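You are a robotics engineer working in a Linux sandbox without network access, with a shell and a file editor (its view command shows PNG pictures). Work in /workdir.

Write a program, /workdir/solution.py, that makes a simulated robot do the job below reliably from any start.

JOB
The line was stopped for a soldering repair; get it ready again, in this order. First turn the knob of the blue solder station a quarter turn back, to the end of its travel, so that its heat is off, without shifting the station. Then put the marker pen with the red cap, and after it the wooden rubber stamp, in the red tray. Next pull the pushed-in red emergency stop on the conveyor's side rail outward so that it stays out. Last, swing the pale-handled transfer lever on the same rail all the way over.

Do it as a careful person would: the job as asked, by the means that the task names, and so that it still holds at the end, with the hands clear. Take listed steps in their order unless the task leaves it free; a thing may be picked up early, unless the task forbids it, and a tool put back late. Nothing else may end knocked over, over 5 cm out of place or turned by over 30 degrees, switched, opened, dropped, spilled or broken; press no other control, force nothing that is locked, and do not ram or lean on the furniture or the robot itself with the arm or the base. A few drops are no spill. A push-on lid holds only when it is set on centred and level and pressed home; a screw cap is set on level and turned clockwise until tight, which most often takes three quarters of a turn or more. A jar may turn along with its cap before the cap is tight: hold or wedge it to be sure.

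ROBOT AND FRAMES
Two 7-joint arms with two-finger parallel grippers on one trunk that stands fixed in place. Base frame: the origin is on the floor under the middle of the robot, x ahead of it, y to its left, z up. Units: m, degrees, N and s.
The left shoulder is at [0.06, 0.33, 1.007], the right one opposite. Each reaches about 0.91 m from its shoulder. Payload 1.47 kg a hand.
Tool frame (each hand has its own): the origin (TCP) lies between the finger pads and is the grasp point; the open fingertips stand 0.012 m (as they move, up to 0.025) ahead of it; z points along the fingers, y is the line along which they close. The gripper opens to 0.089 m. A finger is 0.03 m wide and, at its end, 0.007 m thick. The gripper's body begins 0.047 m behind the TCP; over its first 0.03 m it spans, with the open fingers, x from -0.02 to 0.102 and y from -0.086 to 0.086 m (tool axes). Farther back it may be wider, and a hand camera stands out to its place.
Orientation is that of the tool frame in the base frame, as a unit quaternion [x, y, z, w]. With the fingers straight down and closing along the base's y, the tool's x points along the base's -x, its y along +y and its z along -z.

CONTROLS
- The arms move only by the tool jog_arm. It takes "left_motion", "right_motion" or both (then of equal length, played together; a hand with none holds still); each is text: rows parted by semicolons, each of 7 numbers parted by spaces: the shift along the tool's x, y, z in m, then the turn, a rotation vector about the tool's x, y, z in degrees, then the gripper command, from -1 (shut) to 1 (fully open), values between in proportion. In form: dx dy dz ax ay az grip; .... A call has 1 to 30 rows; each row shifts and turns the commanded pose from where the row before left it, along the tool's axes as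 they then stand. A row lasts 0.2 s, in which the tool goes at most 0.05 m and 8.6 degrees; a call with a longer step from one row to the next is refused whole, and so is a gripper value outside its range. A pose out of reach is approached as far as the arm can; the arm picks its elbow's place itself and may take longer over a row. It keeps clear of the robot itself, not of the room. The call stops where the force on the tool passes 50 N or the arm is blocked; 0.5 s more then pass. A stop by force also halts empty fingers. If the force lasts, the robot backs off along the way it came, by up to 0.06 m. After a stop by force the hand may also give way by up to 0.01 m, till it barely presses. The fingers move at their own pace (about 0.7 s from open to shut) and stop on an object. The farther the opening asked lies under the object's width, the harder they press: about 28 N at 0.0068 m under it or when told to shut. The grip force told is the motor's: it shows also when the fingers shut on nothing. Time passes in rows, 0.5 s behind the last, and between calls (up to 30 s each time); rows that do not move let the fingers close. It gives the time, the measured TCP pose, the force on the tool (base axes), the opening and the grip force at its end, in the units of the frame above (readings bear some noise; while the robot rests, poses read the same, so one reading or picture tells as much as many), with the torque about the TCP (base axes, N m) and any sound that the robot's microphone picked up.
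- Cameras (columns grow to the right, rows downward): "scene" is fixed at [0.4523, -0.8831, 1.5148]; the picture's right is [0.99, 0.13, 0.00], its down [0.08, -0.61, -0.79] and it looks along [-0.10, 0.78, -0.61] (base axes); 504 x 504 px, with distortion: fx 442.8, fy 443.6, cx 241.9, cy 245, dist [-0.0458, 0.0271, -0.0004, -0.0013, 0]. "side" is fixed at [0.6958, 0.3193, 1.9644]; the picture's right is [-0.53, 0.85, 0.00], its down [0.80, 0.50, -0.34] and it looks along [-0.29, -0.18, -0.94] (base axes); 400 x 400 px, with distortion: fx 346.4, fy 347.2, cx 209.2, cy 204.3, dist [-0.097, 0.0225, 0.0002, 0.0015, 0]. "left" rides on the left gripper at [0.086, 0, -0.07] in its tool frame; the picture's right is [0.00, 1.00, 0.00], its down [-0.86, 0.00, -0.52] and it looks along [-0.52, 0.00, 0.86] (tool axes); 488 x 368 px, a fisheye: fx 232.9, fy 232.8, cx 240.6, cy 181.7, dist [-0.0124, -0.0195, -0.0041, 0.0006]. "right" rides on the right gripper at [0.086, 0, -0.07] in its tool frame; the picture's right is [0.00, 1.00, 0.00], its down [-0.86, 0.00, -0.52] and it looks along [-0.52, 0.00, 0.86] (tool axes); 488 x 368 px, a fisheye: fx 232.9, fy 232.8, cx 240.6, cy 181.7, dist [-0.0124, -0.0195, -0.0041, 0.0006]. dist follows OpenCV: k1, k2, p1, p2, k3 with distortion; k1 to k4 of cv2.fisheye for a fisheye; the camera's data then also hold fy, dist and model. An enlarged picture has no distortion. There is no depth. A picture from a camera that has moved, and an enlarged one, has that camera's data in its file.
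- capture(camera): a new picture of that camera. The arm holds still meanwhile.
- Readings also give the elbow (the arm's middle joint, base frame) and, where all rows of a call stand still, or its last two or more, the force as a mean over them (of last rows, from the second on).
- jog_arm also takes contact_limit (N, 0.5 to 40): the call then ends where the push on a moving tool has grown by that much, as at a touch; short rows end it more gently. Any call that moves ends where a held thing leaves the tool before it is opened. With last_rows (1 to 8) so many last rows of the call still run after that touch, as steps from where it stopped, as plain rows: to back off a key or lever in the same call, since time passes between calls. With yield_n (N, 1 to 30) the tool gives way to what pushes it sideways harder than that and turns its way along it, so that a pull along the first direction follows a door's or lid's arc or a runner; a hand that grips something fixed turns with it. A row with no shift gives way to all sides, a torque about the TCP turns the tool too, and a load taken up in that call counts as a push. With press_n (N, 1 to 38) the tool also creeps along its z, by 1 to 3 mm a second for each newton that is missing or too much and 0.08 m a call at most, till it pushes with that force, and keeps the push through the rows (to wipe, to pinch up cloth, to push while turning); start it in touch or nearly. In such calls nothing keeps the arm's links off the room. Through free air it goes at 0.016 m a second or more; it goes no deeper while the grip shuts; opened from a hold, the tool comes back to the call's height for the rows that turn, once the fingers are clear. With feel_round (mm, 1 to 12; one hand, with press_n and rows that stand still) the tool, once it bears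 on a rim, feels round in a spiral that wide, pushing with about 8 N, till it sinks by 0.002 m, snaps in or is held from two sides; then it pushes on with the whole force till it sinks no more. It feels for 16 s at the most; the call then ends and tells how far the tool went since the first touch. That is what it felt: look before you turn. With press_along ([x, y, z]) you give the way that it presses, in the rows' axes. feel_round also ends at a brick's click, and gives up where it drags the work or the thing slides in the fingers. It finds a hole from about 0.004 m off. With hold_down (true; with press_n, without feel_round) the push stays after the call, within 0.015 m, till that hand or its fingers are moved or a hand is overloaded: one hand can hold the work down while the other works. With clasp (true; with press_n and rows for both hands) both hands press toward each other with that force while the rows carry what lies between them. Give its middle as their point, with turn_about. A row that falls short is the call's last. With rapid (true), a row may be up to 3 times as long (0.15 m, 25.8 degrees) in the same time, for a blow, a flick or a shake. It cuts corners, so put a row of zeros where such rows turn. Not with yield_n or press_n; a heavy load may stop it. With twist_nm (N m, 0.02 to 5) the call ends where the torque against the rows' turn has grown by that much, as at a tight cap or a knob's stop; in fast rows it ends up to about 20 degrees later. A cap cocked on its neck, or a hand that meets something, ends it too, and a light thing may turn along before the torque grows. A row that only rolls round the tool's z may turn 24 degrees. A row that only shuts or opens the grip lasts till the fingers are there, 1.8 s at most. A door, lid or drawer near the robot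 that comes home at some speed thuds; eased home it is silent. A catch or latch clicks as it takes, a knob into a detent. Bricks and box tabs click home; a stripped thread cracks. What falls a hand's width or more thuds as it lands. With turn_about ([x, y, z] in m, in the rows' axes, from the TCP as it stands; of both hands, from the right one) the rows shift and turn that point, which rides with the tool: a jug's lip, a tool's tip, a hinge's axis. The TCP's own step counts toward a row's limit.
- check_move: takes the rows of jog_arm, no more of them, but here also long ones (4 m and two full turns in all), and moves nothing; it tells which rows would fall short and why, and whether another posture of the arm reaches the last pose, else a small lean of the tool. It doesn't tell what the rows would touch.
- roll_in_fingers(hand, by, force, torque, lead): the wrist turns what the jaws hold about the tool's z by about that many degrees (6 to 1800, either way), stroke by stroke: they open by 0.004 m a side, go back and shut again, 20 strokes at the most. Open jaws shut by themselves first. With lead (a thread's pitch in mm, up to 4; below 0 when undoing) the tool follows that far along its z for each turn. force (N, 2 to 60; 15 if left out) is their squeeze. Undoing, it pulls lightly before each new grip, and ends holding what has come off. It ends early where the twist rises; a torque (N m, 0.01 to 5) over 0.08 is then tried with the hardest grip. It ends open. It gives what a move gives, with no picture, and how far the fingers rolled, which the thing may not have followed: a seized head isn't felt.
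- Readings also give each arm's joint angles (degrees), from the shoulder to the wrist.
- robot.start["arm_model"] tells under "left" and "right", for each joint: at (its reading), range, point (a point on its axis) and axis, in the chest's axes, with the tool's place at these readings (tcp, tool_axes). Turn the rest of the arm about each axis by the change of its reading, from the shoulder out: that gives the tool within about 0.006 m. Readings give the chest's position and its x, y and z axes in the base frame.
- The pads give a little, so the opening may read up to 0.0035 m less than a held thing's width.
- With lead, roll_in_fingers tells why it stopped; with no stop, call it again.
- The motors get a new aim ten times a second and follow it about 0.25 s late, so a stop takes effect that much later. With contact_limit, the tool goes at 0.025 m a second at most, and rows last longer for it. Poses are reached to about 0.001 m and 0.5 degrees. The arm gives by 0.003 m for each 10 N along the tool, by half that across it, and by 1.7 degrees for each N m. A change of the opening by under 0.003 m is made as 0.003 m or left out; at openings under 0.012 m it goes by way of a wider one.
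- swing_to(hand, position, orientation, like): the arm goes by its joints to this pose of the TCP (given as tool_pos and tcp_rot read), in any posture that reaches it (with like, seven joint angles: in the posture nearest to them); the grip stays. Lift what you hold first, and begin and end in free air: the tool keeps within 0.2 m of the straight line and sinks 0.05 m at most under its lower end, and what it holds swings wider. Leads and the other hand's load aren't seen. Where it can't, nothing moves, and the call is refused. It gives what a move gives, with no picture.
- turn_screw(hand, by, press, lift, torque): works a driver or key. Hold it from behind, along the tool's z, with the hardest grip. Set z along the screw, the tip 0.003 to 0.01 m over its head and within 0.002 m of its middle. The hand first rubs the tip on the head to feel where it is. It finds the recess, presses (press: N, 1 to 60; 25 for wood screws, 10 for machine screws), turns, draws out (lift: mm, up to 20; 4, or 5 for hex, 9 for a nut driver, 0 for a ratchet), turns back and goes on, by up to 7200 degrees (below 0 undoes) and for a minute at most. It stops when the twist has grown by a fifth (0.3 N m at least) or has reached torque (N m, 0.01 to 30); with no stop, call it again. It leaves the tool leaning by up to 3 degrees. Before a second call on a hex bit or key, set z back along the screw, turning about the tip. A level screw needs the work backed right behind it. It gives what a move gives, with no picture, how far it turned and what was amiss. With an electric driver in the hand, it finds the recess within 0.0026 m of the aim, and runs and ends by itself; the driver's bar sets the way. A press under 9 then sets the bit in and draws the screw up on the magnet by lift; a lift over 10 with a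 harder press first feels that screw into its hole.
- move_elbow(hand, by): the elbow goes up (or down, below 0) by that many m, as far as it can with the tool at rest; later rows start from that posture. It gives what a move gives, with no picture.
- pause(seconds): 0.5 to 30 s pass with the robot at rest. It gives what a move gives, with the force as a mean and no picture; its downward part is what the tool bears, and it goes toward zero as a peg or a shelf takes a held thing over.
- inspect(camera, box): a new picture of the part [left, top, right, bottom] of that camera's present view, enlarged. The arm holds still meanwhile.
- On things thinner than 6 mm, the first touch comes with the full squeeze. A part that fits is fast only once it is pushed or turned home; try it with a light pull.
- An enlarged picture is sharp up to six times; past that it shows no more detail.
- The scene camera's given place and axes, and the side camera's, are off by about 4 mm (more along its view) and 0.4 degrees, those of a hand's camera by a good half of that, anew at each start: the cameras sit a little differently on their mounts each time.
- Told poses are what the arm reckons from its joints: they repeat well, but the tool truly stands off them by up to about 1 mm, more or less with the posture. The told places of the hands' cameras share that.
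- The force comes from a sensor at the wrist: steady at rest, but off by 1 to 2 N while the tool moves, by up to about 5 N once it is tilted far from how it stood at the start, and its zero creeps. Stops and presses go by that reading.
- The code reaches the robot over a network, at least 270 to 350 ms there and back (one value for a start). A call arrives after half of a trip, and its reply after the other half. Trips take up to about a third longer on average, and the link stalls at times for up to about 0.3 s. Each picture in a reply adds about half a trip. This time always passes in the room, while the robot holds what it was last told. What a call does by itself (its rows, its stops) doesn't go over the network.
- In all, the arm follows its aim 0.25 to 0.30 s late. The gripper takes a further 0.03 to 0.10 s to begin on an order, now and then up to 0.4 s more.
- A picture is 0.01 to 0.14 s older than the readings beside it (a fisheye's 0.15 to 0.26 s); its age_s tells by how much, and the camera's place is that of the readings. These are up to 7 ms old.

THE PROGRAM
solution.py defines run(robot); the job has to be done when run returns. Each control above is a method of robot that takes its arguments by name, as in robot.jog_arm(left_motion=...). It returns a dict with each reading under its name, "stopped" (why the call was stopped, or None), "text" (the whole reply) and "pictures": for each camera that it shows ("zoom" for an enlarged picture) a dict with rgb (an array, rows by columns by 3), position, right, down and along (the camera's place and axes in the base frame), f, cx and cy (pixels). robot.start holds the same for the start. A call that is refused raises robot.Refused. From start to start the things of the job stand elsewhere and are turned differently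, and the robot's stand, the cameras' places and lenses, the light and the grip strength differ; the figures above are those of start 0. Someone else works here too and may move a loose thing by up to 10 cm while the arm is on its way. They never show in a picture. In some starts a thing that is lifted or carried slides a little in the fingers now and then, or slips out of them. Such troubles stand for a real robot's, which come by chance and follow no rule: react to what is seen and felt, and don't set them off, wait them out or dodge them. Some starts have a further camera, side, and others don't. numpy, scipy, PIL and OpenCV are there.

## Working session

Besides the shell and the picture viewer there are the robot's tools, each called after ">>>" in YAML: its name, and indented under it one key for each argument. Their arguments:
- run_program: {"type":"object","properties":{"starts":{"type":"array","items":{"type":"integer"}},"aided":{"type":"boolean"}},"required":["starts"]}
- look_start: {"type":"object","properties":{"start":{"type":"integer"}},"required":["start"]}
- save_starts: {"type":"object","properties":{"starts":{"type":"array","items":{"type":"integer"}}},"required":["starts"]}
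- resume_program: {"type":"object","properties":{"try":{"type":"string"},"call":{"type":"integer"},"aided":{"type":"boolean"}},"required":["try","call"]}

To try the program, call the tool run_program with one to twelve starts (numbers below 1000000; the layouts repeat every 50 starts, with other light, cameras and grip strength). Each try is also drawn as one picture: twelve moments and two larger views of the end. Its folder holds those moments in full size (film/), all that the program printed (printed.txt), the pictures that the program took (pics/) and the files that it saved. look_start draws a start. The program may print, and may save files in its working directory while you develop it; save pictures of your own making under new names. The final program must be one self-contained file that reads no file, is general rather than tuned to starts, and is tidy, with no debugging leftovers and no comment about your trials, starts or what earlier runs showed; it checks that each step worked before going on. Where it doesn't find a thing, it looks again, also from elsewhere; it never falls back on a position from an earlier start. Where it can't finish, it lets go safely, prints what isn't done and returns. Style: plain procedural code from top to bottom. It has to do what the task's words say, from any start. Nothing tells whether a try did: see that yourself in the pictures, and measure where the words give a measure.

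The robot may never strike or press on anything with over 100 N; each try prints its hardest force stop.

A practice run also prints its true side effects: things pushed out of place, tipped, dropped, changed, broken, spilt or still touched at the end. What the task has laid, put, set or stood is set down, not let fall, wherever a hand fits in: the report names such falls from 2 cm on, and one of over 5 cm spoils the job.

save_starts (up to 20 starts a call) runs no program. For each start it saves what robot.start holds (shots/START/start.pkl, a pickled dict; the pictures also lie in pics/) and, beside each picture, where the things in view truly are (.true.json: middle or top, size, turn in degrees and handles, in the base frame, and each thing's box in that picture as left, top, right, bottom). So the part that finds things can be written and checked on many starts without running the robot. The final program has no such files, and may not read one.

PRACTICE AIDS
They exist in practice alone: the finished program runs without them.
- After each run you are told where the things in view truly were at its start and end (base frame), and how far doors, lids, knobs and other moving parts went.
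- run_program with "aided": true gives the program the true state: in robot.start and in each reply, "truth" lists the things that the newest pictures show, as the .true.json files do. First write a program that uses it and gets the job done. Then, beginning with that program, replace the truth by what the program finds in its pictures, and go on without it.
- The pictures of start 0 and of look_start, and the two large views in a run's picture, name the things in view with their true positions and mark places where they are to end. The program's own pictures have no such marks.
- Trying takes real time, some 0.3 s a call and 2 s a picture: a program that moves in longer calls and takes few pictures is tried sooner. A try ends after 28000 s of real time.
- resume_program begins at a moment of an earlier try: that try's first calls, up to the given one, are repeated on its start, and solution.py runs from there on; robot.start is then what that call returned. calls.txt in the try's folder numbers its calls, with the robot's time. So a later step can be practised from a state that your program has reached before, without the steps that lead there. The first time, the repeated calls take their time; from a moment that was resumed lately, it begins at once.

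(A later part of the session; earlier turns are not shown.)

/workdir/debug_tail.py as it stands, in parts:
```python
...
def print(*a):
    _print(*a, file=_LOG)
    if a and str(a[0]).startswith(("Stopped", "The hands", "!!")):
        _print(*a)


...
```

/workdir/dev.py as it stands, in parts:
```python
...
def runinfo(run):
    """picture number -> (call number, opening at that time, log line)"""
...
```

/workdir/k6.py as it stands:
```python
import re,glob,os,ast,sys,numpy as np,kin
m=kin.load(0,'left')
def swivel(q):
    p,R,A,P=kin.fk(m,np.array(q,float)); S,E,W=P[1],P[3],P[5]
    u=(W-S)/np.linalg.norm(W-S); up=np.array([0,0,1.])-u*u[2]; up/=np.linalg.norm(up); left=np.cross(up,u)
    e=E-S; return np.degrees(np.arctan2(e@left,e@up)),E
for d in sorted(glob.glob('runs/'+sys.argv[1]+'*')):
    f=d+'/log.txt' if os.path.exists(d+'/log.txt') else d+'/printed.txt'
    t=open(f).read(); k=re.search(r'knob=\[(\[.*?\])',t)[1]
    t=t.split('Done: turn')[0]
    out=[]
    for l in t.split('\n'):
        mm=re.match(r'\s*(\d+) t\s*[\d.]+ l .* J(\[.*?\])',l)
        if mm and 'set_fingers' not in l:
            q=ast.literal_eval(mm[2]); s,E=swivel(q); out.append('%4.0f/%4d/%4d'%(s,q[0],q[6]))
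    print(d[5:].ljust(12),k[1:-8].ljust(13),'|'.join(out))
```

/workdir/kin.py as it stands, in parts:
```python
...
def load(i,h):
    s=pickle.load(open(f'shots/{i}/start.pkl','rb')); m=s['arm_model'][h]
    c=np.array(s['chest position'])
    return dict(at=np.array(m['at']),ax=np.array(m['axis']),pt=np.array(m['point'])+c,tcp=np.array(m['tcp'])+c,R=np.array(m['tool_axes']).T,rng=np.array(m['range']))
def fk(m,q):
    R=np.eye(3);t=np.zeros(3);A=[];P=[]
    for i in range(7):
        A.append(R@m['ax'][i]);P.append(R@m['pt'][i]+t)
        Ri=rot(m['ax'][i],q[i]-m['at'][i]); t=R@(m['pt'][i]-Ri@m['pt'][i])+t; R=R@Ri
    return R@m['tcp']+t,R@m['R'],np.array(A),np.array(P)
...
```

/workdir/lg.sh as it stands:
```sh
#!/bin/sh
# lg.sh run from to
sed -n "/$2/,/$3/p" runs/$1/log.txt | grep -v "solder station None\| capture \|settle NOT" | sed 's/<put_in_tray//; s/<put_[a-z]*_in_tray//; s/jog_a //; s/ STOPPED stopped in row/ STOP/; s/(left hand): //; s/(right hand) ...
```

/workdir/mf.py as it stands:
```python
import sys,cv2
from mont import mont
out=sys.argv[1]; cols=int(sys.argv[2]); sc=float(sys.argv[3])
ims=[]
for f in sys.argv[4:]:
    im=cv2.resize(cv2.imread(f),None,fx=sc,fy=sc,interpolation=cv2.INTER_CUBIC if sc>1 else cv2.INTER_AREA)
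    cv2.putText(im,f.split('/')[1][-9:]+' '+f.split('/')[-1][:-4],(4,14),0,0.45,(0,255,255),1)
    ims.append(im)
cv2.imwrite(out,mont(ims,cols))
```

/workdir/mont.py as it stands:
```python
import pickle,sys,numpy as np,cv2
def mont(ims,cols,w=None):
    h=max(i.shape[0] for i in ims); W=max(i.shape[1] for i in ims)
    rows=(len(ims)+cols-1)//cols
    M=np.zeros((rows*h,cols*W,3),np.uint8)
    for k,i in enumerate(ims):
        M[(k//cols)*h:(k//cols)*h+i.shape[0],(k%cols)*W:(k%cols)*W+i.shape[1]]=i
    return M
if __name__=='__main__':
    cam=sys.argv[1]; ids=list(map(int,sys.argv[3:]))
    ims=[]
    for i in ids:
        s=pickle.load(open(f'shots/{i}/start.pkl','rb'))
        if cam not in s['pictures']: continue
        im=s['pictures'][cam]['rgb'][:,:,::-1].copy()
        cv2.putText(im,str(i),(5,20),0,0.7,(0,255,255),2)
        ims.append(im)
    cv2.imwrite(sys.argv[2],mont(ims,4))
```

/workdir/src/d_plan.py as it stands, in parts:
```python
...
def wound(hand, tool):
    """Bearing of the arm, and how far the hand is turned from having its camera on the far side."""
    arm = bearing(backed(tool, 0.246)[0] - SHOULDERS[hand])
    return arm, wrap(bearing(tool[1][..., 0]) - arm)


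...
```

```bash
cd /workdir && ./lg.sh 013_start65 "Done: put the marker" "XXXX" j | cut -c1-260 | head -150
```

```text
Done: put the marker in the tray
       plan w31/55 tilt 10 twist -49 at [0.7198 0.0924 0.833 ] in tray [-0.0491  0.024   0.0679]
 43 t 97.8 l r16 travel<pick p[0.4169, 0.0576, 0.9573] F[0.1, -0.3, -0.1] w0.0547 J[2, -11, 32, 131, 14, 51, -42]
       confirm tray [0.7228 0.1487 0.765 ] yaw 113.2 err [-0.2 -0.3] like 0.96
       confirm marker [0.7332 0.149  0.778 ] yaw -47.5 err [ 0.2 -1. ] like 0.82
       spot stamp [0.4222 0.0341 0.765 ] yaw -68.5 err [ 0.2 -2.9] like 0.93
       plan w31/55 tilt 10 twist -50 at [0.7201 0.0941 0.833 ] in tray [-0.0491  0.024   0.0679]
 45 t101.4 l r6 travel<pick p[0.4187, 0.043, 0.8779] F[-0.1, -0.1, 0.3] w0.0547 J[3, 0, 34, 136, 9, 36, -38]
       confirm stamp [0.4216 0.0363 0.765 ] yaw -68.8 err [-0.4 -0.7] like 0.94
 47 t105.3 l r12 close_in<pick p[0.4214, 0.0376, 0.8297] F[0.0, -0.1, 0.3] w0.0547 J[5, 8, 33, 137, 1, 28, -33]
 48 t107.0 l r2 set_fingers<pick p[0.4217, 0.0375, 0.8299] F[-0.2, 0.6, 2.7] w0.0317 J[5, 8, 33, 137, 1, 28, -33]
       plan w31/0 tilt 10 twist -50 at [0.7201 0.0941 0.833 ] in tray [-0.0491  0.024   0.0679]
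 49 t109.9 l r19 travel<deliver p[0.5248, 0.0572, 0.9004] F[-0.2, -0.2, 0.7] w0.0000 J[1, 14, 29, 116, 0, 44, -40] STOP 10 the held thing left the tool;  TRUTH stamp=[[0.401, -0.027, 0.789], 44.0, 106]
 50 t111.6 l r2 set_fingers<let_go p[0.5252, 0.0573, 0.9005] F[0.0, -0.1, 0.0] w0.0442 J[1, 14, 29, 116, 0, 44, -40] TRUTH stamp=[[0.401, -0.027, 0.788], 41.0, 107]
 51 t112.7 l r1 withdraw p[0.5236, 0.0596, 0.9142] F[-0.1, -0.1, -0.2] w0.0442 J[1, 12, 29, 115, 1, 46, -40]
       confirm tray [0.7231 0.1489 0.765 ] yaw 113.4 err [ 0.1 -0.1] like 0.96
       confirm marker [0.7333 0.1491 0.778 ] yaw -46.0 err [ 0.3 -0.9] like 0.83
       spot stamp [ 0.4249 -0.0045  0.795 ] yaw 43.0 LYING err [23.9 22.5] like 0.93
       plan w31/55 tilt 45 twist -23 at [0.7225 0.1038 0.8312] in tray [-0.0411  0.0185  0.0662]
 53 t118.8 l r17 travel<pick p[0.3829, -0.0433, 0.9212] F[0.0, -0.3, 0.1] w0.0550 J[9, 9, 42, 116, -8, 57, -82]
       confirm tray None like -1.00
       spot tray None
       confirm marker None like -1.00
       spot marker None
       spot stamp [ 0.4281 -0.0035  0.795 ] yaw 40.0 LYING err [27.1 23.5] like 0.93
       plan w31/55 tilt 45 twist -23 at [0.7225 0.1038 0.8312] in tray [-0.0411  0.0185  0.0662]
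 55 t123.6 l r6 travel<pick p[0.3835, -0.0403, 0.8413] F[0.2, -0.2, 0.1] w0.0550 J[11, 18, 39, 122, -15, 46, -80]
       confirm stamp [ 0.4286 -0.0021  0.795 ] yaw 41.5 LYING err [27.6 24.9] like 0.95
 57 t127.1 l r19 close_in<pick p[0.3854, -0.0397, 0.8047] F[-0.4, 0.4, 1.5] w0.0550 J[13, 22, 36, 122, -20, 41, -76] STOP 11 touch 
 58 t130.0 l r10 withdraw<swing<unwind p[0.3861, -0.0399, 1.065] F[0.0, -0.4, 0.1] w0.0550 J[8, 3, 42, 98, -2, 80, -88] TRUTH tray=[[0.723, 0.149, 0.769], 113.0]
 59 t132.5 l swing r1 swing<unwind p[0.3864, -0.0376, 1.065] F[-0.1, -0.6, 0.0] w0.0550 J[-19, 55, 109, 94, -52, 102, -53]
       confirm tray [0.7201 0.1489 0.765 ] yaw 113.0 err [-2.9 -0.1] like 0.95
       confirm marker [0.729  0.1517 0.778 ] yaw -44.0 err [-4.   1.7] like 0.80
       spot stamp [ 0.4264 -0.0031  0.795 ] yaw 42.0 LYING err [25.4 23.9] like 0.95
       plan w31/55 tilt 45 twist -24 at [0.7192 0.1038 0.8312] in tray [-0.0411  0.0185  0.0662]
 61 t136.8 l r9 travel<pick p[0.384, -0.0411, 0.9209] F[0.1, -0.2, 0.3] w0.0550 J[-22, 64, 98, 111, -62, 88, -48] TRUTH tray=[[0.723, 0.149, 0.79], 113.0, 0]
       confirm tray None like -1.00
       spot tray None
       confirm marker None like -1.00
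       spot marker None
       spot stamp [ 0.4279 -0.0027  0.795 ] yaw 41.0 LYING err [26.9 24.3] like 0.93
       plan w31/55 tilt 45 twist -24 at [0.7192 0.1038 0.8312] in tray [-0.0411  0.0185  0.0662]
 63 t141.1 l r6 travel<pick p[0.3841, -0.0404, 0.8407] F[-0.2, -0.4, 0.0] w0.0550 J[-22, 68, 90, 116, -70, 81, -46]
       confirm stamp [ 0.4273 -0.002   0.795 ] yaw 42.5 LYING err [26.3 25. ] like 0.95
 65 t144.6 l r19 close_in<pick p[0.3853, -0.0407, 0.8049] F[0.2, 0.2, 1.1] w0.0550 J[-21, 70, 86, 117, -74, 78, -44] STOP 11 touch 
 66 t147.5 l r10 withdraw<swing<unwind p[0.3846, -0.0409, 1.0645] F[0.1, -0.3, 0.3] w0.0550 J[-18, 54, 108, 93, -52, 102, -52] TRUTH tray=[[0.723, 0.149, 0.769], 113.0]
 67 t148.6 l swing r1 swing<unwind p[0.3856, -0.0409, 1.0655] F[0.2, -0.5, -0.1] w0.0550 J[-18, 55, 108, 93, -53, 103, -52]
       confirm tray [0.7201 0.1497 0.765 ] yaw 113.5 err [-2.9  0.7] like 0.95
       confirm marker None like 0.78
       spot marker [0.7041 0.1826 0.778 ] yaw 130.0 err [-28.9  32.6] like 0.79
       spot stamp [ 0.4286 -0.0028  0.795 ] yaw 41.0 LYING err [27.6 24.2] like 0.95
       plan w31/55 tilt 45 twist -24 at [0.7306 0.1094 0.8312] in tray [-0.0411  0.0065  0.0662]
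 69 t153.4 l r9 travel<pick p[0.3858, -0.0401, 0.9212] F[0.2, -0.4, 0.1] w0.0550 J[-22, 64, 99, 111, -63, 89, -48] TRUTH tray=[[0.723, 0.149, 0.79], 113.0, 0]
       confirm tray None like -1.00
       spot tray None
       confirm marker None like -1.00
       spot marker None
       spot stamp [ 0.4278 -0.0035  0.795 ] yaw 40.0 LYING err [26.8 23.5] like 0.94
       plan w31/55 tilt 45 twist -24 at [0.7306 0.1094 0.8312] in tray [-0.0411  0.0065  0.0662]
 71 t157.6 l r6 travel<pick p[0.3836, -0.0408, 0.8409] F[0.1, -0.5, -0.1] w0.0550 J[-22, 69, 91, 116, -70, 81, -47]
       confirm stamp [ 0.4281 -0.0017  0.795 ] yaw 41.1 LYING err [27.1 25.3] like 0.96
 73 t161.2 l r19 close_in<pick p[0.3849, -0.0397, 0.8049] F[0.0, -0.3, 0.5] w0.0550 J[-21, 71, 86, 117, -74, 78, -46] STOP 11 touch 
 74 t164.0 l r10 withdraw<swing<unwind p[0.3848, -0.0394, 1.0646] F[0.1, -0.4, 0.1] w0.0550 J[-18, 54, 108, 94, -52, 103, -54] TRUTH tray=[[0.723, 0.149, 0.769], 113.0]
 75 t165.1 l swing r1 swing<unwind p[0.3859, -0.0392, 1.0647] F[0.0, -0.4, -0.2] w0.0550 J[-19, 55, 108, 94, -52, 102, -54]
       confirm tray [0.7198 0.1482 0.765 ] yaw 113.5 err [-3.2 -0.8] like 0.94
       confirm marker [0.7023 0.1795 0.778 ] yaw 133.0 err [-30.7  29.5] like 0.83
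       spot stamp [ 0.4276 -0.0035  0.795 ] yaw 41.0 LYING err [26.6 23.5] like 0.96
       plan w31/55 tilt 45 twist 16 at [0.7492 0.101  0.8312] in tray [-0.0549 -0.0082  0.0662]
 77 t169.3 l r9 travel<pick p[0.3843, -0.041, 0.9214] F[0.1, -0.3, 0.1] w0.0550 J[-22, 64, 99, 111, -63, 88, -48] TRUTH tray=[[0.723, 0.149, 0.79], 113.0, 0]
       confirm tray None like -1.00
       spot tray None
       confirm marker None like -1.00
       spot marker None
       spot stamp [ 0.4277 -0.0028  0.795 ] yaw 41.0 LYING err [26.7 24.2] like 0.94
       plan w31/55 tilt 45 twist 16 at [0.7492 0.101  0.8312] in tray [-0.0549 -0.0082  0.0662]
 79 t174.0 l r6 travel<pick p[0.3843, -0.0404, 0.8411] F[0.0, -0.6, 0.2] w0.0550 J[-22, 69, 91, 116, -70, 81, -46]
       confirm stamp [ 0.4283 -0.0015  0.795 ] yaw 41.8 LYING err [27.3 25.5] like 0.95
 81 t177.6 l r19 close_in<pick p[0.3858, -0.0403, 0.8048] F[0.0, 0.0, 1.1] w0.0550 J[-21, 70, 86, 117, -74, 78, -45] STOP 11 touch 
 82 t180.4 l r10 withdraw<swing<unwind p[0.3853, -0.0393, 1.0651] F[0.1, -0.4, 0.3] w0.0550 J[-19, 53, 108, 94, -51, 102, -53] TRUTH tray=[[0.723, 0.149, 0.769], 113.0]
 83 t181.5 l swing r1 swing<unwind p[0.3862, -0.0395, 1.0649] F[-0.1, -0.3, 0.1] w0.0550 J[-19, 55, 108, 94, -52, 102, -53]
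       confirm tray [0.7205 0.1504 0.765 ] yaw 113.5 err [-2.5  1.4] like 0.95
       confirm marker [0.704  0.1812 0.778 ] yaw 131.0 err [-29.   31.2] like 0.78
       spot stamp [ 0.4275 -0.0022  0.795 ] yaw 42.0 LYING err [26.5 24.8] like 0.96
       plan w31/55 tilt 45 twist -23 at [0.7199 0.1053 0.8312] in tray [-0.0411  0.0185  0.0662]
 85 t186.6 l r9 travel<pick p[0.3851, -0.0403, 0.9211] F[-0.1, -0.4, 0.4] w0.0550 J[-22, 64, 99, 111, -63, 88, -48] TRUTH tray=[[0.723, 0.149, 0.79], 113.0, 0]
       confirm tray None like -1.00
       spot tray None
       confirm marker None like -1.00
       spot marker None
       spot stamp [ 0.4278 -0.0028  0.795 ] yaw 41.0 LYING err [26.8 24.2] like 0.94
       plan w31/55 tilt 45 twist -23 at [0.7199 0.1053 0.8312] in tray [-0.0411  0.0185  0.0662]
 87 t190.9 l r6 travel<pick p[0.3846, -0.0407, 0.8409] F[0.2, -0.3, 0.3] w0.0550 J[-21, 68, 90, 116, -70, 81, -46]
       confirm stamp [ 0.4278 -0.0013  0.795 ] yaw 43.0 LYING err [26.8 25.7] like 0.95
 89 t194.5 l r19 close_in<pick p[0.386, -0.0409, 0.8051] F[0.2, -0.6, 0.5] w0.0550 J[-21, 70, 86, 116, -74, 78, -44] STOP 11 touch 
 90 t197.6 l r10 withdraw<swing<unwind p[0.3859, -0.0405, 1.0653] F[-0.2, -0.4, 0.1] w0.0550 J[-18, 54, 108, 93, -52, 102, -52] TRUTH tray=[[0.723, 0.149, 0.769], 113.0]
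 91 t198.7 l swing r1 swing<unwind p[0.387, -0.0415, 1.0651] F[-0.2, -0.4, 0.1] w0.0550 J[-17, 55, 108, 93, -53, 103, -52]
       confirm tray [0.7205 0.1491 0.765 ] yaw 113.5 err [-2.5  0.1] like 0.94
       confirm marker [0.7032 0.1827 0.778 ] yaw 131.0 err [-29.8  32.7] like 0.78
       spot stamp [ 0.4284 -0.0035  0.795 ] yaw 40.5 LYING err [27.4 23.5] like 0.96
       plan w31/55 tilt 30 twist -22 at [0.7376 0.1039 0.8225] in tray [-0.0483  0.0023  0.0575]
 93 t202.9 l r9 travel<pick p[0.3846, -0.0411, 0.9207] F[0.1, -0.4, 0.2] w0.0550 J[-22, 65, 99, 111, -64, 90, -49] TRUTH tray=[[0.723, 0.149, 0.79], 113.0, 0]
       confirm tray None like -1.00
       spot tray None
       confirm marker None like -1.00
       spot marker None
       spot stamp [ 0.4275 -0.0028  0.795 ] yaw 41.5 LYING err [26.5 24.2] like 0.93
       plan w31/55 tilt 30 twist -22 at [0.7376 0.1039 0.8225] in tray [-0.0483  0.0023  0.0575]
 95 t208.2 l r6 travel<pick p[0.3837, -0.0409, 0.8409] F[-0.4, -0.3, 0.0] w0.0550 J[-21, 69, 91, 116, -71, 82, -46]
       confirm stamp [ 0.4282 -0.0021  0.795 ] yaw 41.5 LYING err [27.2 24.9] like 0.95
 97 t211.7 l r19 close_in<pick p[0.3848, -0.0409, 0.805] F[-0.4, -0.2, 1.2] w0.0550 J[-21, 72, 87, 117, -74, 79, -45] STOP 11 touch 
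 98 t214.6 l r10 withdraw<swing<unwind p[0.3847, -0.0401, 1.0653] F[0.0, -0.7, 0.2] w0.0550 J[-18, 55, 109, 94, -53, 103, -53] TRUTH tray=[[0.723, 0.149, 0.769], 113.0]
 99 t215.7 l swing r1 swing<unwind p[0.3849, -0.0412, 1.0648] F[-0.1, -0.5, 0.1] w0.0550 J[-18, 55, 108, 93, -53, 103, -53]
       confirm tray [0.7207 0.15   0.765 ] yaw 113.5 err [-2.3  1. ] like 0.95
       confirm marker [0.7049 0.1803 0.778 ] yaw 133.0 err [-28.1  30.3] like 0.76
       spot stamp [ 0.4282 -0.0032  0.795 ] yaw 40.5 LYING err [27.2 23.8] like 0.96
       plan w31/55 tilt 45 twist -23 at [0.7201 0.105  0.8312] in tray [-0.0411  0.0185  0.0662]
101 t220.6 l r9 travel<pick p[0.3849, -0.0399, 0.9209] F[-0.1, -0.7, 0.2] w0.0550 J[-22, 65, 99, 111, -63, 89, -48] TRUTH tray=[[0.723, 0.149, 0.79], 113.0, 0]
       confirm tray None like -1.00
       spot tray None
       confirm marker None like -1.00
       spot marker None
       spot stamp [ 0.4279 -0.0029  0.795 ] yaw 41.0 LYING err [26.9 24.1] like 0.94
       plan w31/55 tilt 45 twist -23 at [0.7201 0.105  0.8312] in tray [-0.0411  0.0185  0.0662]
103 t226.7 l r6 travel<pick p[0.3842, -0.0403, 0.8413] F[-0.4, -0.7, 0.1] w0.0550 J[-21, 69, 91, 116, -70, 82, -46]
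       confirm stamp [ 0.4278 -0.0024  0.795 ] yaw 41.2 LYING err [26.8 24.6] like 0.95
105 t230.2 l r19 close_in<pick p[0.3841, -0.0402, 0.805] F[-0.3, -0.3, 1.0] w0.0550 J[-21, 71, 87, 117, -74, 79, -45] STOP 11 touch 
106 t233.1 l r10 withdraw<swing<unwind p[0.3842, -0.0401, 1.0647] F[-0.2, -0.6, 0.2] w0.0550 J[-18, 55, 109, 93, -53, 103, -53] TRUTH tray=[[0.723, 0.149, 0.769], 113.0]
107 t234.2 l swing r1 swing<unwind p[0.3842, -0.0413, 1.0647] F[-0.3, -0.5, 0.2] w0.0550 J[-18, 55, 108, 93, -53, 103, -53]
       confirm tray [0.7205 0.1497 0.765 ] yaw 113.5 err [-2.5  0.7] like 0.95
       confirm marker [0.7041 0.1795 0.778 ] yaw 132.9 err [-28.9  29.5] like 0.77
       spot stamp [ 0.4284 -0.0033  0.795 ] yaw 40.0 LYING err [27.4 23.7] like 0.96
       plan w31/55 tilt 45 twist -23 at [0.7199 0.1046 0.8312] in tray [-0.0411  0.0185  0.0662]
109 t239.0 l r9 travel<pick p[0.3842, -0.0402, 0.9209] F[-0.1, -0.6, 0.3] w0.0550 J[-22, 65, 99, 111, -63, 89, -49] TRUTH tray=[[0.723, 0.149, 0.79], 113.0, 0]
       confirm tray None like -1.00
       spot tray None
       confirm marker None like -1.00
       spot marker None
       spot stamp [ 0.4273 -0.003   0.795 ] yaw 41.5 LYING err [26.3 24. ] like 0.93
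       plan w31/55 tilt 45 twist -23 at [0.7199 0.1046 0.8312] in tray [-0.0411  0.0185  0.0662]
111 t245.2 l r6 travel<pick p[0.384, -0.0409, 0.8409] F[-0.4, -0.6, 0.3] w0.0550 J[-22, 69, 91, 116, -71, 82, -46]
       confirm stamp [ 0.428 -0.002  0.795] yaw 41.6 LYING err [27. 25.] like 0.95
113 t248.8 l r19 close_in<pick p[0.3849, -0.0406, 0.8048] F[-0.4, -0.4, 0.6] w0.0550 J[-21, 71, 87, 117, -75, 79, -44] STOP 11 touch 
114 t251.6 l r10 withdraw<swing<unwind p[0.3846, -0.0405, 1.0647] F[-0.1, -0.6, 0.2] w0.0550 J[-18, 54, 108, 94, -52, 102, -53] TRUTH tray=[[0.723, 0.149, 0.769], 113.0]
115 t252.8 l swing r1 swing<unwind p[0.3848, -0.0403, 1.0643] F[-0.3, -0.8, 0.1] w0.0550 J[-18, 54, 108, 94, -52, 102, -53]
       confirm tray [0.7203 0.1489 0.765 ] yaw 113.5 err [-2.7 -0.1] like 0.94
       confirm marker [0.704  0.1795 0.778 ] yaw 133.9 err [-29.   29.5] like 0.83
       spot stamp [ 0.428  -0.0024  0.795 ] yaw 42.0 LYING err [27.  24.6] like 0.96
       plan w31/55 tilt 45 twist 15 at [0.7497 0.1018 0.8312] in tray [-0.0549 -0.0082  0.0662]
117 t257.4 l r9 travel<pick p[0.3855, -0.04, 0.921] F[-0.6, -0.6, 0.1] w0.0550 J[-22, 64, 99, 111, -63, 88, -48] TRUTH tray=[[0.723, 0.149, 0.79], 113.0, 0]
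       confirm tray None like -1.00
```

```bash
cd /workdir && ./lg.sh 013_start66 "Done: put the marker" "XXXX" j | cut -c1-260 | head -80; python k6.py 013 | cut -c1-250
```

```text
Done: put the marker in the tray
       plan w31/55 tilt 36 twist -4 at [0.8629 0.2241 0.8323] in tray [0.0271 0.024  0.067 ]
 39 t 89.1 l r12 travel<pick p[0.6076, 0.0734, 0.9344] F[0.1, 0.0, -0.2] w0.0547 J[37, 11, -11, 125, 17, 9, -17]
       confirm tray [0.8333 0.2081 0.7652] yaw -10.2 err [4.3 1.1] like 0.97
       confirm marker [0.8307 0.1922 0.7782] yaw 149.0 err [ 2.7 -2.8] like 0.83
       spot stamp [0.6779 0.0378 0.7652] yaw 157.0 err [ 0.9 -1.2] like 0.93
       plan w31/55 tilt 36 twist -4 at [0.8642 0.2269 0.8323] in tray [0.0271 0.024  0.067 ]
 41 t 92.3 l r5 travel<pick p[0.6485, 0.052, 0.8693] F[0.3, 0.4, 0.1] w0.0547 J[37, 26, -10, 116, 18, 3, -12]
       confirm stamp [0.6783 0.0389 0.7652] yaw 156.8 err [ 1.3 -0.1] like 0.95
 43 t 96.4 l r13 close_in<pick p[0.6755, 0.0398, 0.829] F[0.2, 0.3, -0.3] w0.0547 J[33, 35, -6, 108, 19, 1, -13]
 44 t 98.0 l r2 set_fingers<pick p[0.6751, 0.0401, 0.8285] F[0.1, 0.1, -0.1] w0.0316 J[33, 35, -6, 108, 19, 1, -13] TRUTH stamp=[[0.677, 0.039, 0.804], 157.0, 0]
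       plan w31/0 tilt 36 twist -4 at [0.8642 0.2269 0.8323] in tray [0.0271 0.024  0.067 ]
 45 t100.5 l r17 travel<deliver p[0.6902, 0.056, 0.8987] F[0.0, 0.4, -0.3] w0.0000 J[37, 29, -13, 106, 19, 10, -13] STOP 7 the held thing left the tool;  TRUTH stamp=[[0.734, 0.104, 0.781], 147.0, 90]
 46 t102.3 l r2 set_fingers<let_go p[0.6899, 0.0557, 0.8984] F[-0.1, 0.3, -0.4] w0.0439 J[37, 29, -13, 106, 19, 10, -13]
 47 t103.4 l r1 withdraw p[0.6787, 0.0606, 0.914] F[-0.1, 0.5, -0.1] w0.0439 J[38, 25, -14, 109, 18, 11, -12]
       confirm tray [0.832  0.2072 0.7652] yaw -10.1 err [3.  0.2] like 0.97
       confirm marker [0.8307 0.1922 0.7782] yaw 148.7 err [ 2.7 -2.8] like 0.85
       spot stamp [0.7138 0.0703 0.7807] yaw 146.0 LYING err [-20.2 -33.7] like 0.97
       plan w61/85 tilt 28 twist 33 at [0.8066 0.2159 0.818 ] in tray [-0.0266  0.0041  0.0528]
 49 t110.0 l r19 travel<pick p[0.6821, 0.0237, 0.9074] F[0.0, 0.2, 0.2] w0.0843 J[59, 61, -51, 56, 16, 74, 80]
       confirm tray None like 0.92
       spot tray None
       confirm marker [0.8293 0.1945 0.7782] yaw 148.4 err [ 1.3 -0.5] like 0.80
       spot stamp [0.7145 0.0718 0.7807] yaw 147.0 LYING err [-19.5 -32.2] like 0.95
       plan w61/85 tilt 28 twist 33 at [0.8214 0.2133 0.818 ] in tray [-0.0116  0.0041  0.0528]
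 51 t113.3 l r5 travel<pick p[0.7046, 0.056, 0.8366] F[0.1, 0.0, 0.8] w0.0843 J[56, 65, -49, 59, 17, 65, 80] TRUTH stamp=[[0.744, 0.052, 0.781], 144.0, 90]
       confirm stamp None like 0.08
 53 t116.7 l r10 withdraw<swing<unwind p[0.6004, -0.0099, 1.0653] F[-0.3, 0.5, 0.6] w0.0843 J[65, 50, -55, 46, 11, 95, 82]
 54 t122.0 l swing r1 swing<unwind p[0.6007, -0.0096, 1.0654] F[-0.2, -0.1, 0.4] w0.0843 J[-111, -61, 95, 44, 38, 100, 73]
       confirm solder station [0.4399 0.5326 0.7652] yaw 0.0 err [1.9 5.6] like 0.85
       confirm tray [0.8324 0.211  0.7652] yaw -10.1 err [3.4 4. ] like 0.95
       confirm marker [0.8307 0.1948 0.7782] yaw 149.0 err [ 2.7 -0.2] like 0.91
       spot stamp [0.7228 0.0215 0.7807] yaw 145.0 LYING err [-21.2 -30.5] like 0.97
       plan w77/89 tilt 46 twist -105 at [0.8755 0.2364 0.8164] in tray [0.038  0.0326 0.0512]
 56 t129.7 l r23 travel<pick p[0.7252, 0.0661, 0.9131] F[-0.1, 0.3, 0.4] w0.0887 J[-133, -58, 125, 58, 50, 74, -33]
       confirm tray [0.8315 0.2068 0.7652] yaw -10.2 err [ 2.5 -0.2] like 0.96
       confirm marker [0.8277 0.193  0.7782] yaw 149.0 err [-0.3 -2. ] like 0.82
       spot stamp [0.7217 0.0198 0.7807] yaw 143.0 LYING err [-22.3 -32.2] like 0.92
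       plan w77/89 tilt 46 twist -105 at [0.8747 0.2321 0.8164] in tray [0.038  0.0326 0.0512]
 58 t133.6 l r5 travel<pick p[0.7372, 0.0558, 0.8343] F[0.4, 0.0, 0.3] w0.0887 J[-135, -66, 128, 56, 54, 68, -36]
       confirm stamp [0.7221 0.0196 0.7807] yaw 144.0 LYING err [-21.9 -32.4] like 0.90
 60 t139.2 l r20 close_in<pick p[0.7439, 0.0509, 0.7798] F[-0.4, 0.8, 1.0] w0.0887 J[-136, -72, 130, 53, 56, 64, -35] STOP 20 touch 
 61 t140.2 l r1 close_in<pick p[0.7435, 0.0509, 0.7861] F[0.0, -0.1, -0.3] w0.0887 J[-136, -71, 129, 53, 56, 65, -35]
 62 t142.2 l r2 set_fingers<pick p[0.744, 0.051, 0.7863] F[-0.2, 0.0, 0.0] w0.0768 J[-136, -71, 129, 53, 56, 65, -35] TRUTH stamp=[[0.744, 0.051, 0.781], 144.0, 90]
       plan w77/0 tilt 46 twist -105 at [0.8744 0.232  0.8165] in tray [0.0378 0.0324 0.0512]
 63 t148.6 l r27 travel<deliver p[0.8737, 0.2324, 0.8825] F[0.0, 0.0, -0.8] w0.0768 J[-155, -60, 145, 63, 78, 34, -144] TRUTH stamp=[[0.877, 0.232, 0.879], 80.0, 46]
       look IN HAND off by (tool axes) [-0.8 -0.  -0.7] yaw 80 vs 80.0 tilt 46
       confirm tray [0.8307 0.2063 0.7654] yaw -11.0 err [ 1.7 -0.7] like 0.90
 65 t153.1 l r15 lower<deliver p[0.8736, 0.231, 0.8245] F[0.4, 0.0, -0.6] w0.0768 J[-154, -67, 144, 61, 88, 33, -152] TRUTH stamp=[[0.877, 0.231, 0.821], 79.0, 46]
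 66 t155.4 l r7 lower<deliver p[0.8737, 0.2312, 0.8155] F[-0.1, 0.0, -0.9] w0.0768 J[-155, -68, 144, 61, 89, 32, -152] TRUTH stamp=[[0.877, 0.231, 0.812], 79.0, 46]
67 jog_arm REFUSED 1.022472 is not a number from -1 to 1 set_fingers<let_go
Stopped: 1.022472 is not a number from -1 to 1. Not done: put the stamp in the tray; pull the emergency stop out; swing the lever over
68 jog_arm REFUSED 1.022472 is not a number from -1 to 1 travel<put_back<stand_down
The hands could not be drawn clear: 1.022472 is not a number from -1 to 1
013_start52  0.43, 0.528    -76/  58/  94| -76/  60/  94| -59/  36/  89| -87/  84/ 104| -88/  84/ 104| -88/  79/ 101| -64/  36/  88| -88/  79/ 101| -64/  36/  88| -64/  34/  88
013_start53  0.43, 0.578    -68/  52/  92| -68/  53/  91| -54/  24/  88| -78/  73/  94| -78/  73/  94| -78/  66/  90| -57/  24/  86| -79/  67/  90| -57/  24/  87| -57/  23/  87
013_start55  0.38, 0.528    -74/  58/  88| -74/  61/  88| -55/  38/  84| -86/  91/ 100| -87/  90/ 101| -87/  84/  97| -63/  36/  82| -87/  84/  96| -63/  37/  82| -62/  35/  82
013_start58  0.38, 0.478    -85/  66/  93| -86/  69/  93| -64/  49/  85| -99/ 104/ 113| -97/ 104/ 113| -96/  99/ 110| -71/  48/  84| -97/  99/ 110| -72/  48/  85| -72/  45/  84
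013_start59  0.43, 0.528    -75/  58/  94| -76/  60/  93| -59/  36/  89| -86/  83/ 103| -87/  84/ 103| -87/  79/ 100| -63/  36/  88| -87/  78/ 100| -63/  36/  88| -64/  34/  88
013_start60  0.431, 0.528    29/  79/-140| -75/  58/  94| -76/  61/  93| -59/  36/  89| -87/  84/ 104| -88/  84/ 104| -88/  79/ 101| -64/  36/  88| -87/  78/ 101| -64/  36/  88| -64/  34/  88
013_start61  0.43, 0.528    -76/  58/  94| -76/  60/  93| -58/  36/  89| -86/  84/ 103| -87/  84/ 103| -88/  79/ 100| -64/  36/  88| -88/  79/ 100| -64/  36/  88| -64/  34/  88
013_start62  0.381, 0.478   -83/  65/  92| -85/  68/  92| -64/  48/  86| -98/ 103/ 113| -98/ 104/ 113| -98/ 100/ 111| -72/  48/  84| -98/  99/ 110| -73/  48/  85| -72/  44/  83
013_start63  0.38, 0.528    -73/  58/  89| -74/  61/  88| -55/  37/  84| -86/  90/ 100| -88/  90/ 100| -87/  84/  97| -63/  36/  82| -87/  84/  96| -63/  37/  82| -62/  35/  82
013_start64  0.431, 0.578    27/  69/-144| -68/  52/  92| -67/  53/  90| -54/  24/  88| -78/  72/  94| -78/  72/  93| -78/  66/  90| -58/  24/  86| -78/  66/  89| -57/  24/  86| -57/  23/  87
013_start65  0.43, 0.478      3/  36/-153| -85/  64/  98| -85/  67/  98| -66/  47/  91| -96/  94/ 113| -97/  95/ 113| -97/  91/ 111| -72/  46/  90| -98/  91/ 111| -72/  47/  91| -72/  44/  90
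013_start66  0.43, 0.528    -74/  59/  95| -76/  61/  94| -58/  36/  89| -87/  84/ 103| -88/  84/ 103| -88/  79/ 100| -65/  35/  87| -88/  78/ 100| -65/  36/  88| -64/  34/  88
```

```bash
cd /workdir && ls runs/013_start65/pics | head -40 | tr '\n' ' '; python - <<'EOF'
from dev import *
info=runinfo('013_start65'); print({n:v[0] for n,v in info.items()})
import kin
m=kin.load(0,'left')
for q in ([8,3,42,98,-2,80,-88],[49,-10,0,120,0,85,-60],[49,-10,0,120,0,85,60],[65,50,-55,46,11,95,82]):
    p,R,_,_=kin.fk(m,np.array(q,float)); print(q,p,wound('left',(p,R)))
m=kin.load(0,'right')
for q in ([49,-10,0,120,0,85,-60],[-20,-10,0,120,0,85,60]):
    p,R,_,_=kin.fk(m,np.array(q,float)); print(q,p,wound('right',(p,R)))
EOF
```

```text
000_left.json 000_left.png 000_right.json 000_right.png 000_scene.json 000_scene.png 000_side.json 000_side.png 003_left.json 003_left.png 008_left.json 008_left.png 010_zoom.json 010_zoom.png 013_zoom.json 013_zoom.png 028_zoom.json 028_zoom.png 032_left.json 032_left.png 035_left.json 035_left.png 037_left.json 037_left.png 044_left.json 044_left.png 046_left.json 046_left.png 049_left.json 049_left.png 055_left.json 055_left.png 058_left.json 058_left.png 060_left.json 060_left.png 068_left.json 068_left.png 071_left.json 071_left.png {0: 0, 3: 2, 8: 6, 10: 8, 13: 10, 28: 21, 32: 24, 35: 26, 37: 28, 44: 33, 46: 35, 49: 37, 55: 42, 58: 44, 60: 46, 68: 52, 71: 54, 73: 56, 78: 60, 81: 62, 83: 64, 88: 68, 91: 70, 93: 72, 98: 76, 100: 78, 103: 80, 107: 84, 110: 86, 112: 88, 117: 92, 119: 94, 122: 96, 126: 100, 129: 102, 131: 104, 136: 108, 138: 110, 140: 112, 145: 116, 147: 118, 150: 120, 154: 124, 156: 126, 159: 128, 163: 132, 166: 134, 168: 136, 172: 140}
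[8, 3, 42, 98, -2, 80, -88] [ 0.3829 -0.0386  1.0661] (np.float64(-48.76440381698217), np.float64(-89.55935376427172))
[49, -10, 0, 120, 0, 85, -60] [0.2954 0.0592 1.0025] (np.float64(-48.99951467235242), np.float64(-60.860499619786424))
[49, -10, 0, 120, 0, 85, 60] [0.2953 0.0592 1.0025] (np.float64(-49.01013970568107), np.float64(60.856233555234894))
[65, 50, -55, 46, 11, 95, 82] [ 0.5998 -0.009   1.0632] (np.float64(-42.45774994899239), np.float64(98.85898097598192))
[49, -10, 0, 120, 0, 85, -60] [ 0.2953 -0.0594  1.0026] (np.float64(48.989935632317916), np.float64(60.86460128450386))
[-20, -10, 0, 120, 0, 85, 60] [ 0.3972 -0.4527  1.0025] (np.float64(-19.990772095999496), np.float64(-60.8603773688028))
```

```bash
cd /workdir && python mf.py v/a.png 2 1.6 runs/013_start65/pics/068_left.png runs/013_start65/pics/071_left.png runs/013_start65/pics/073_left.png runs/013_start65/pics/078_left.png
```

```text
(no output)
```

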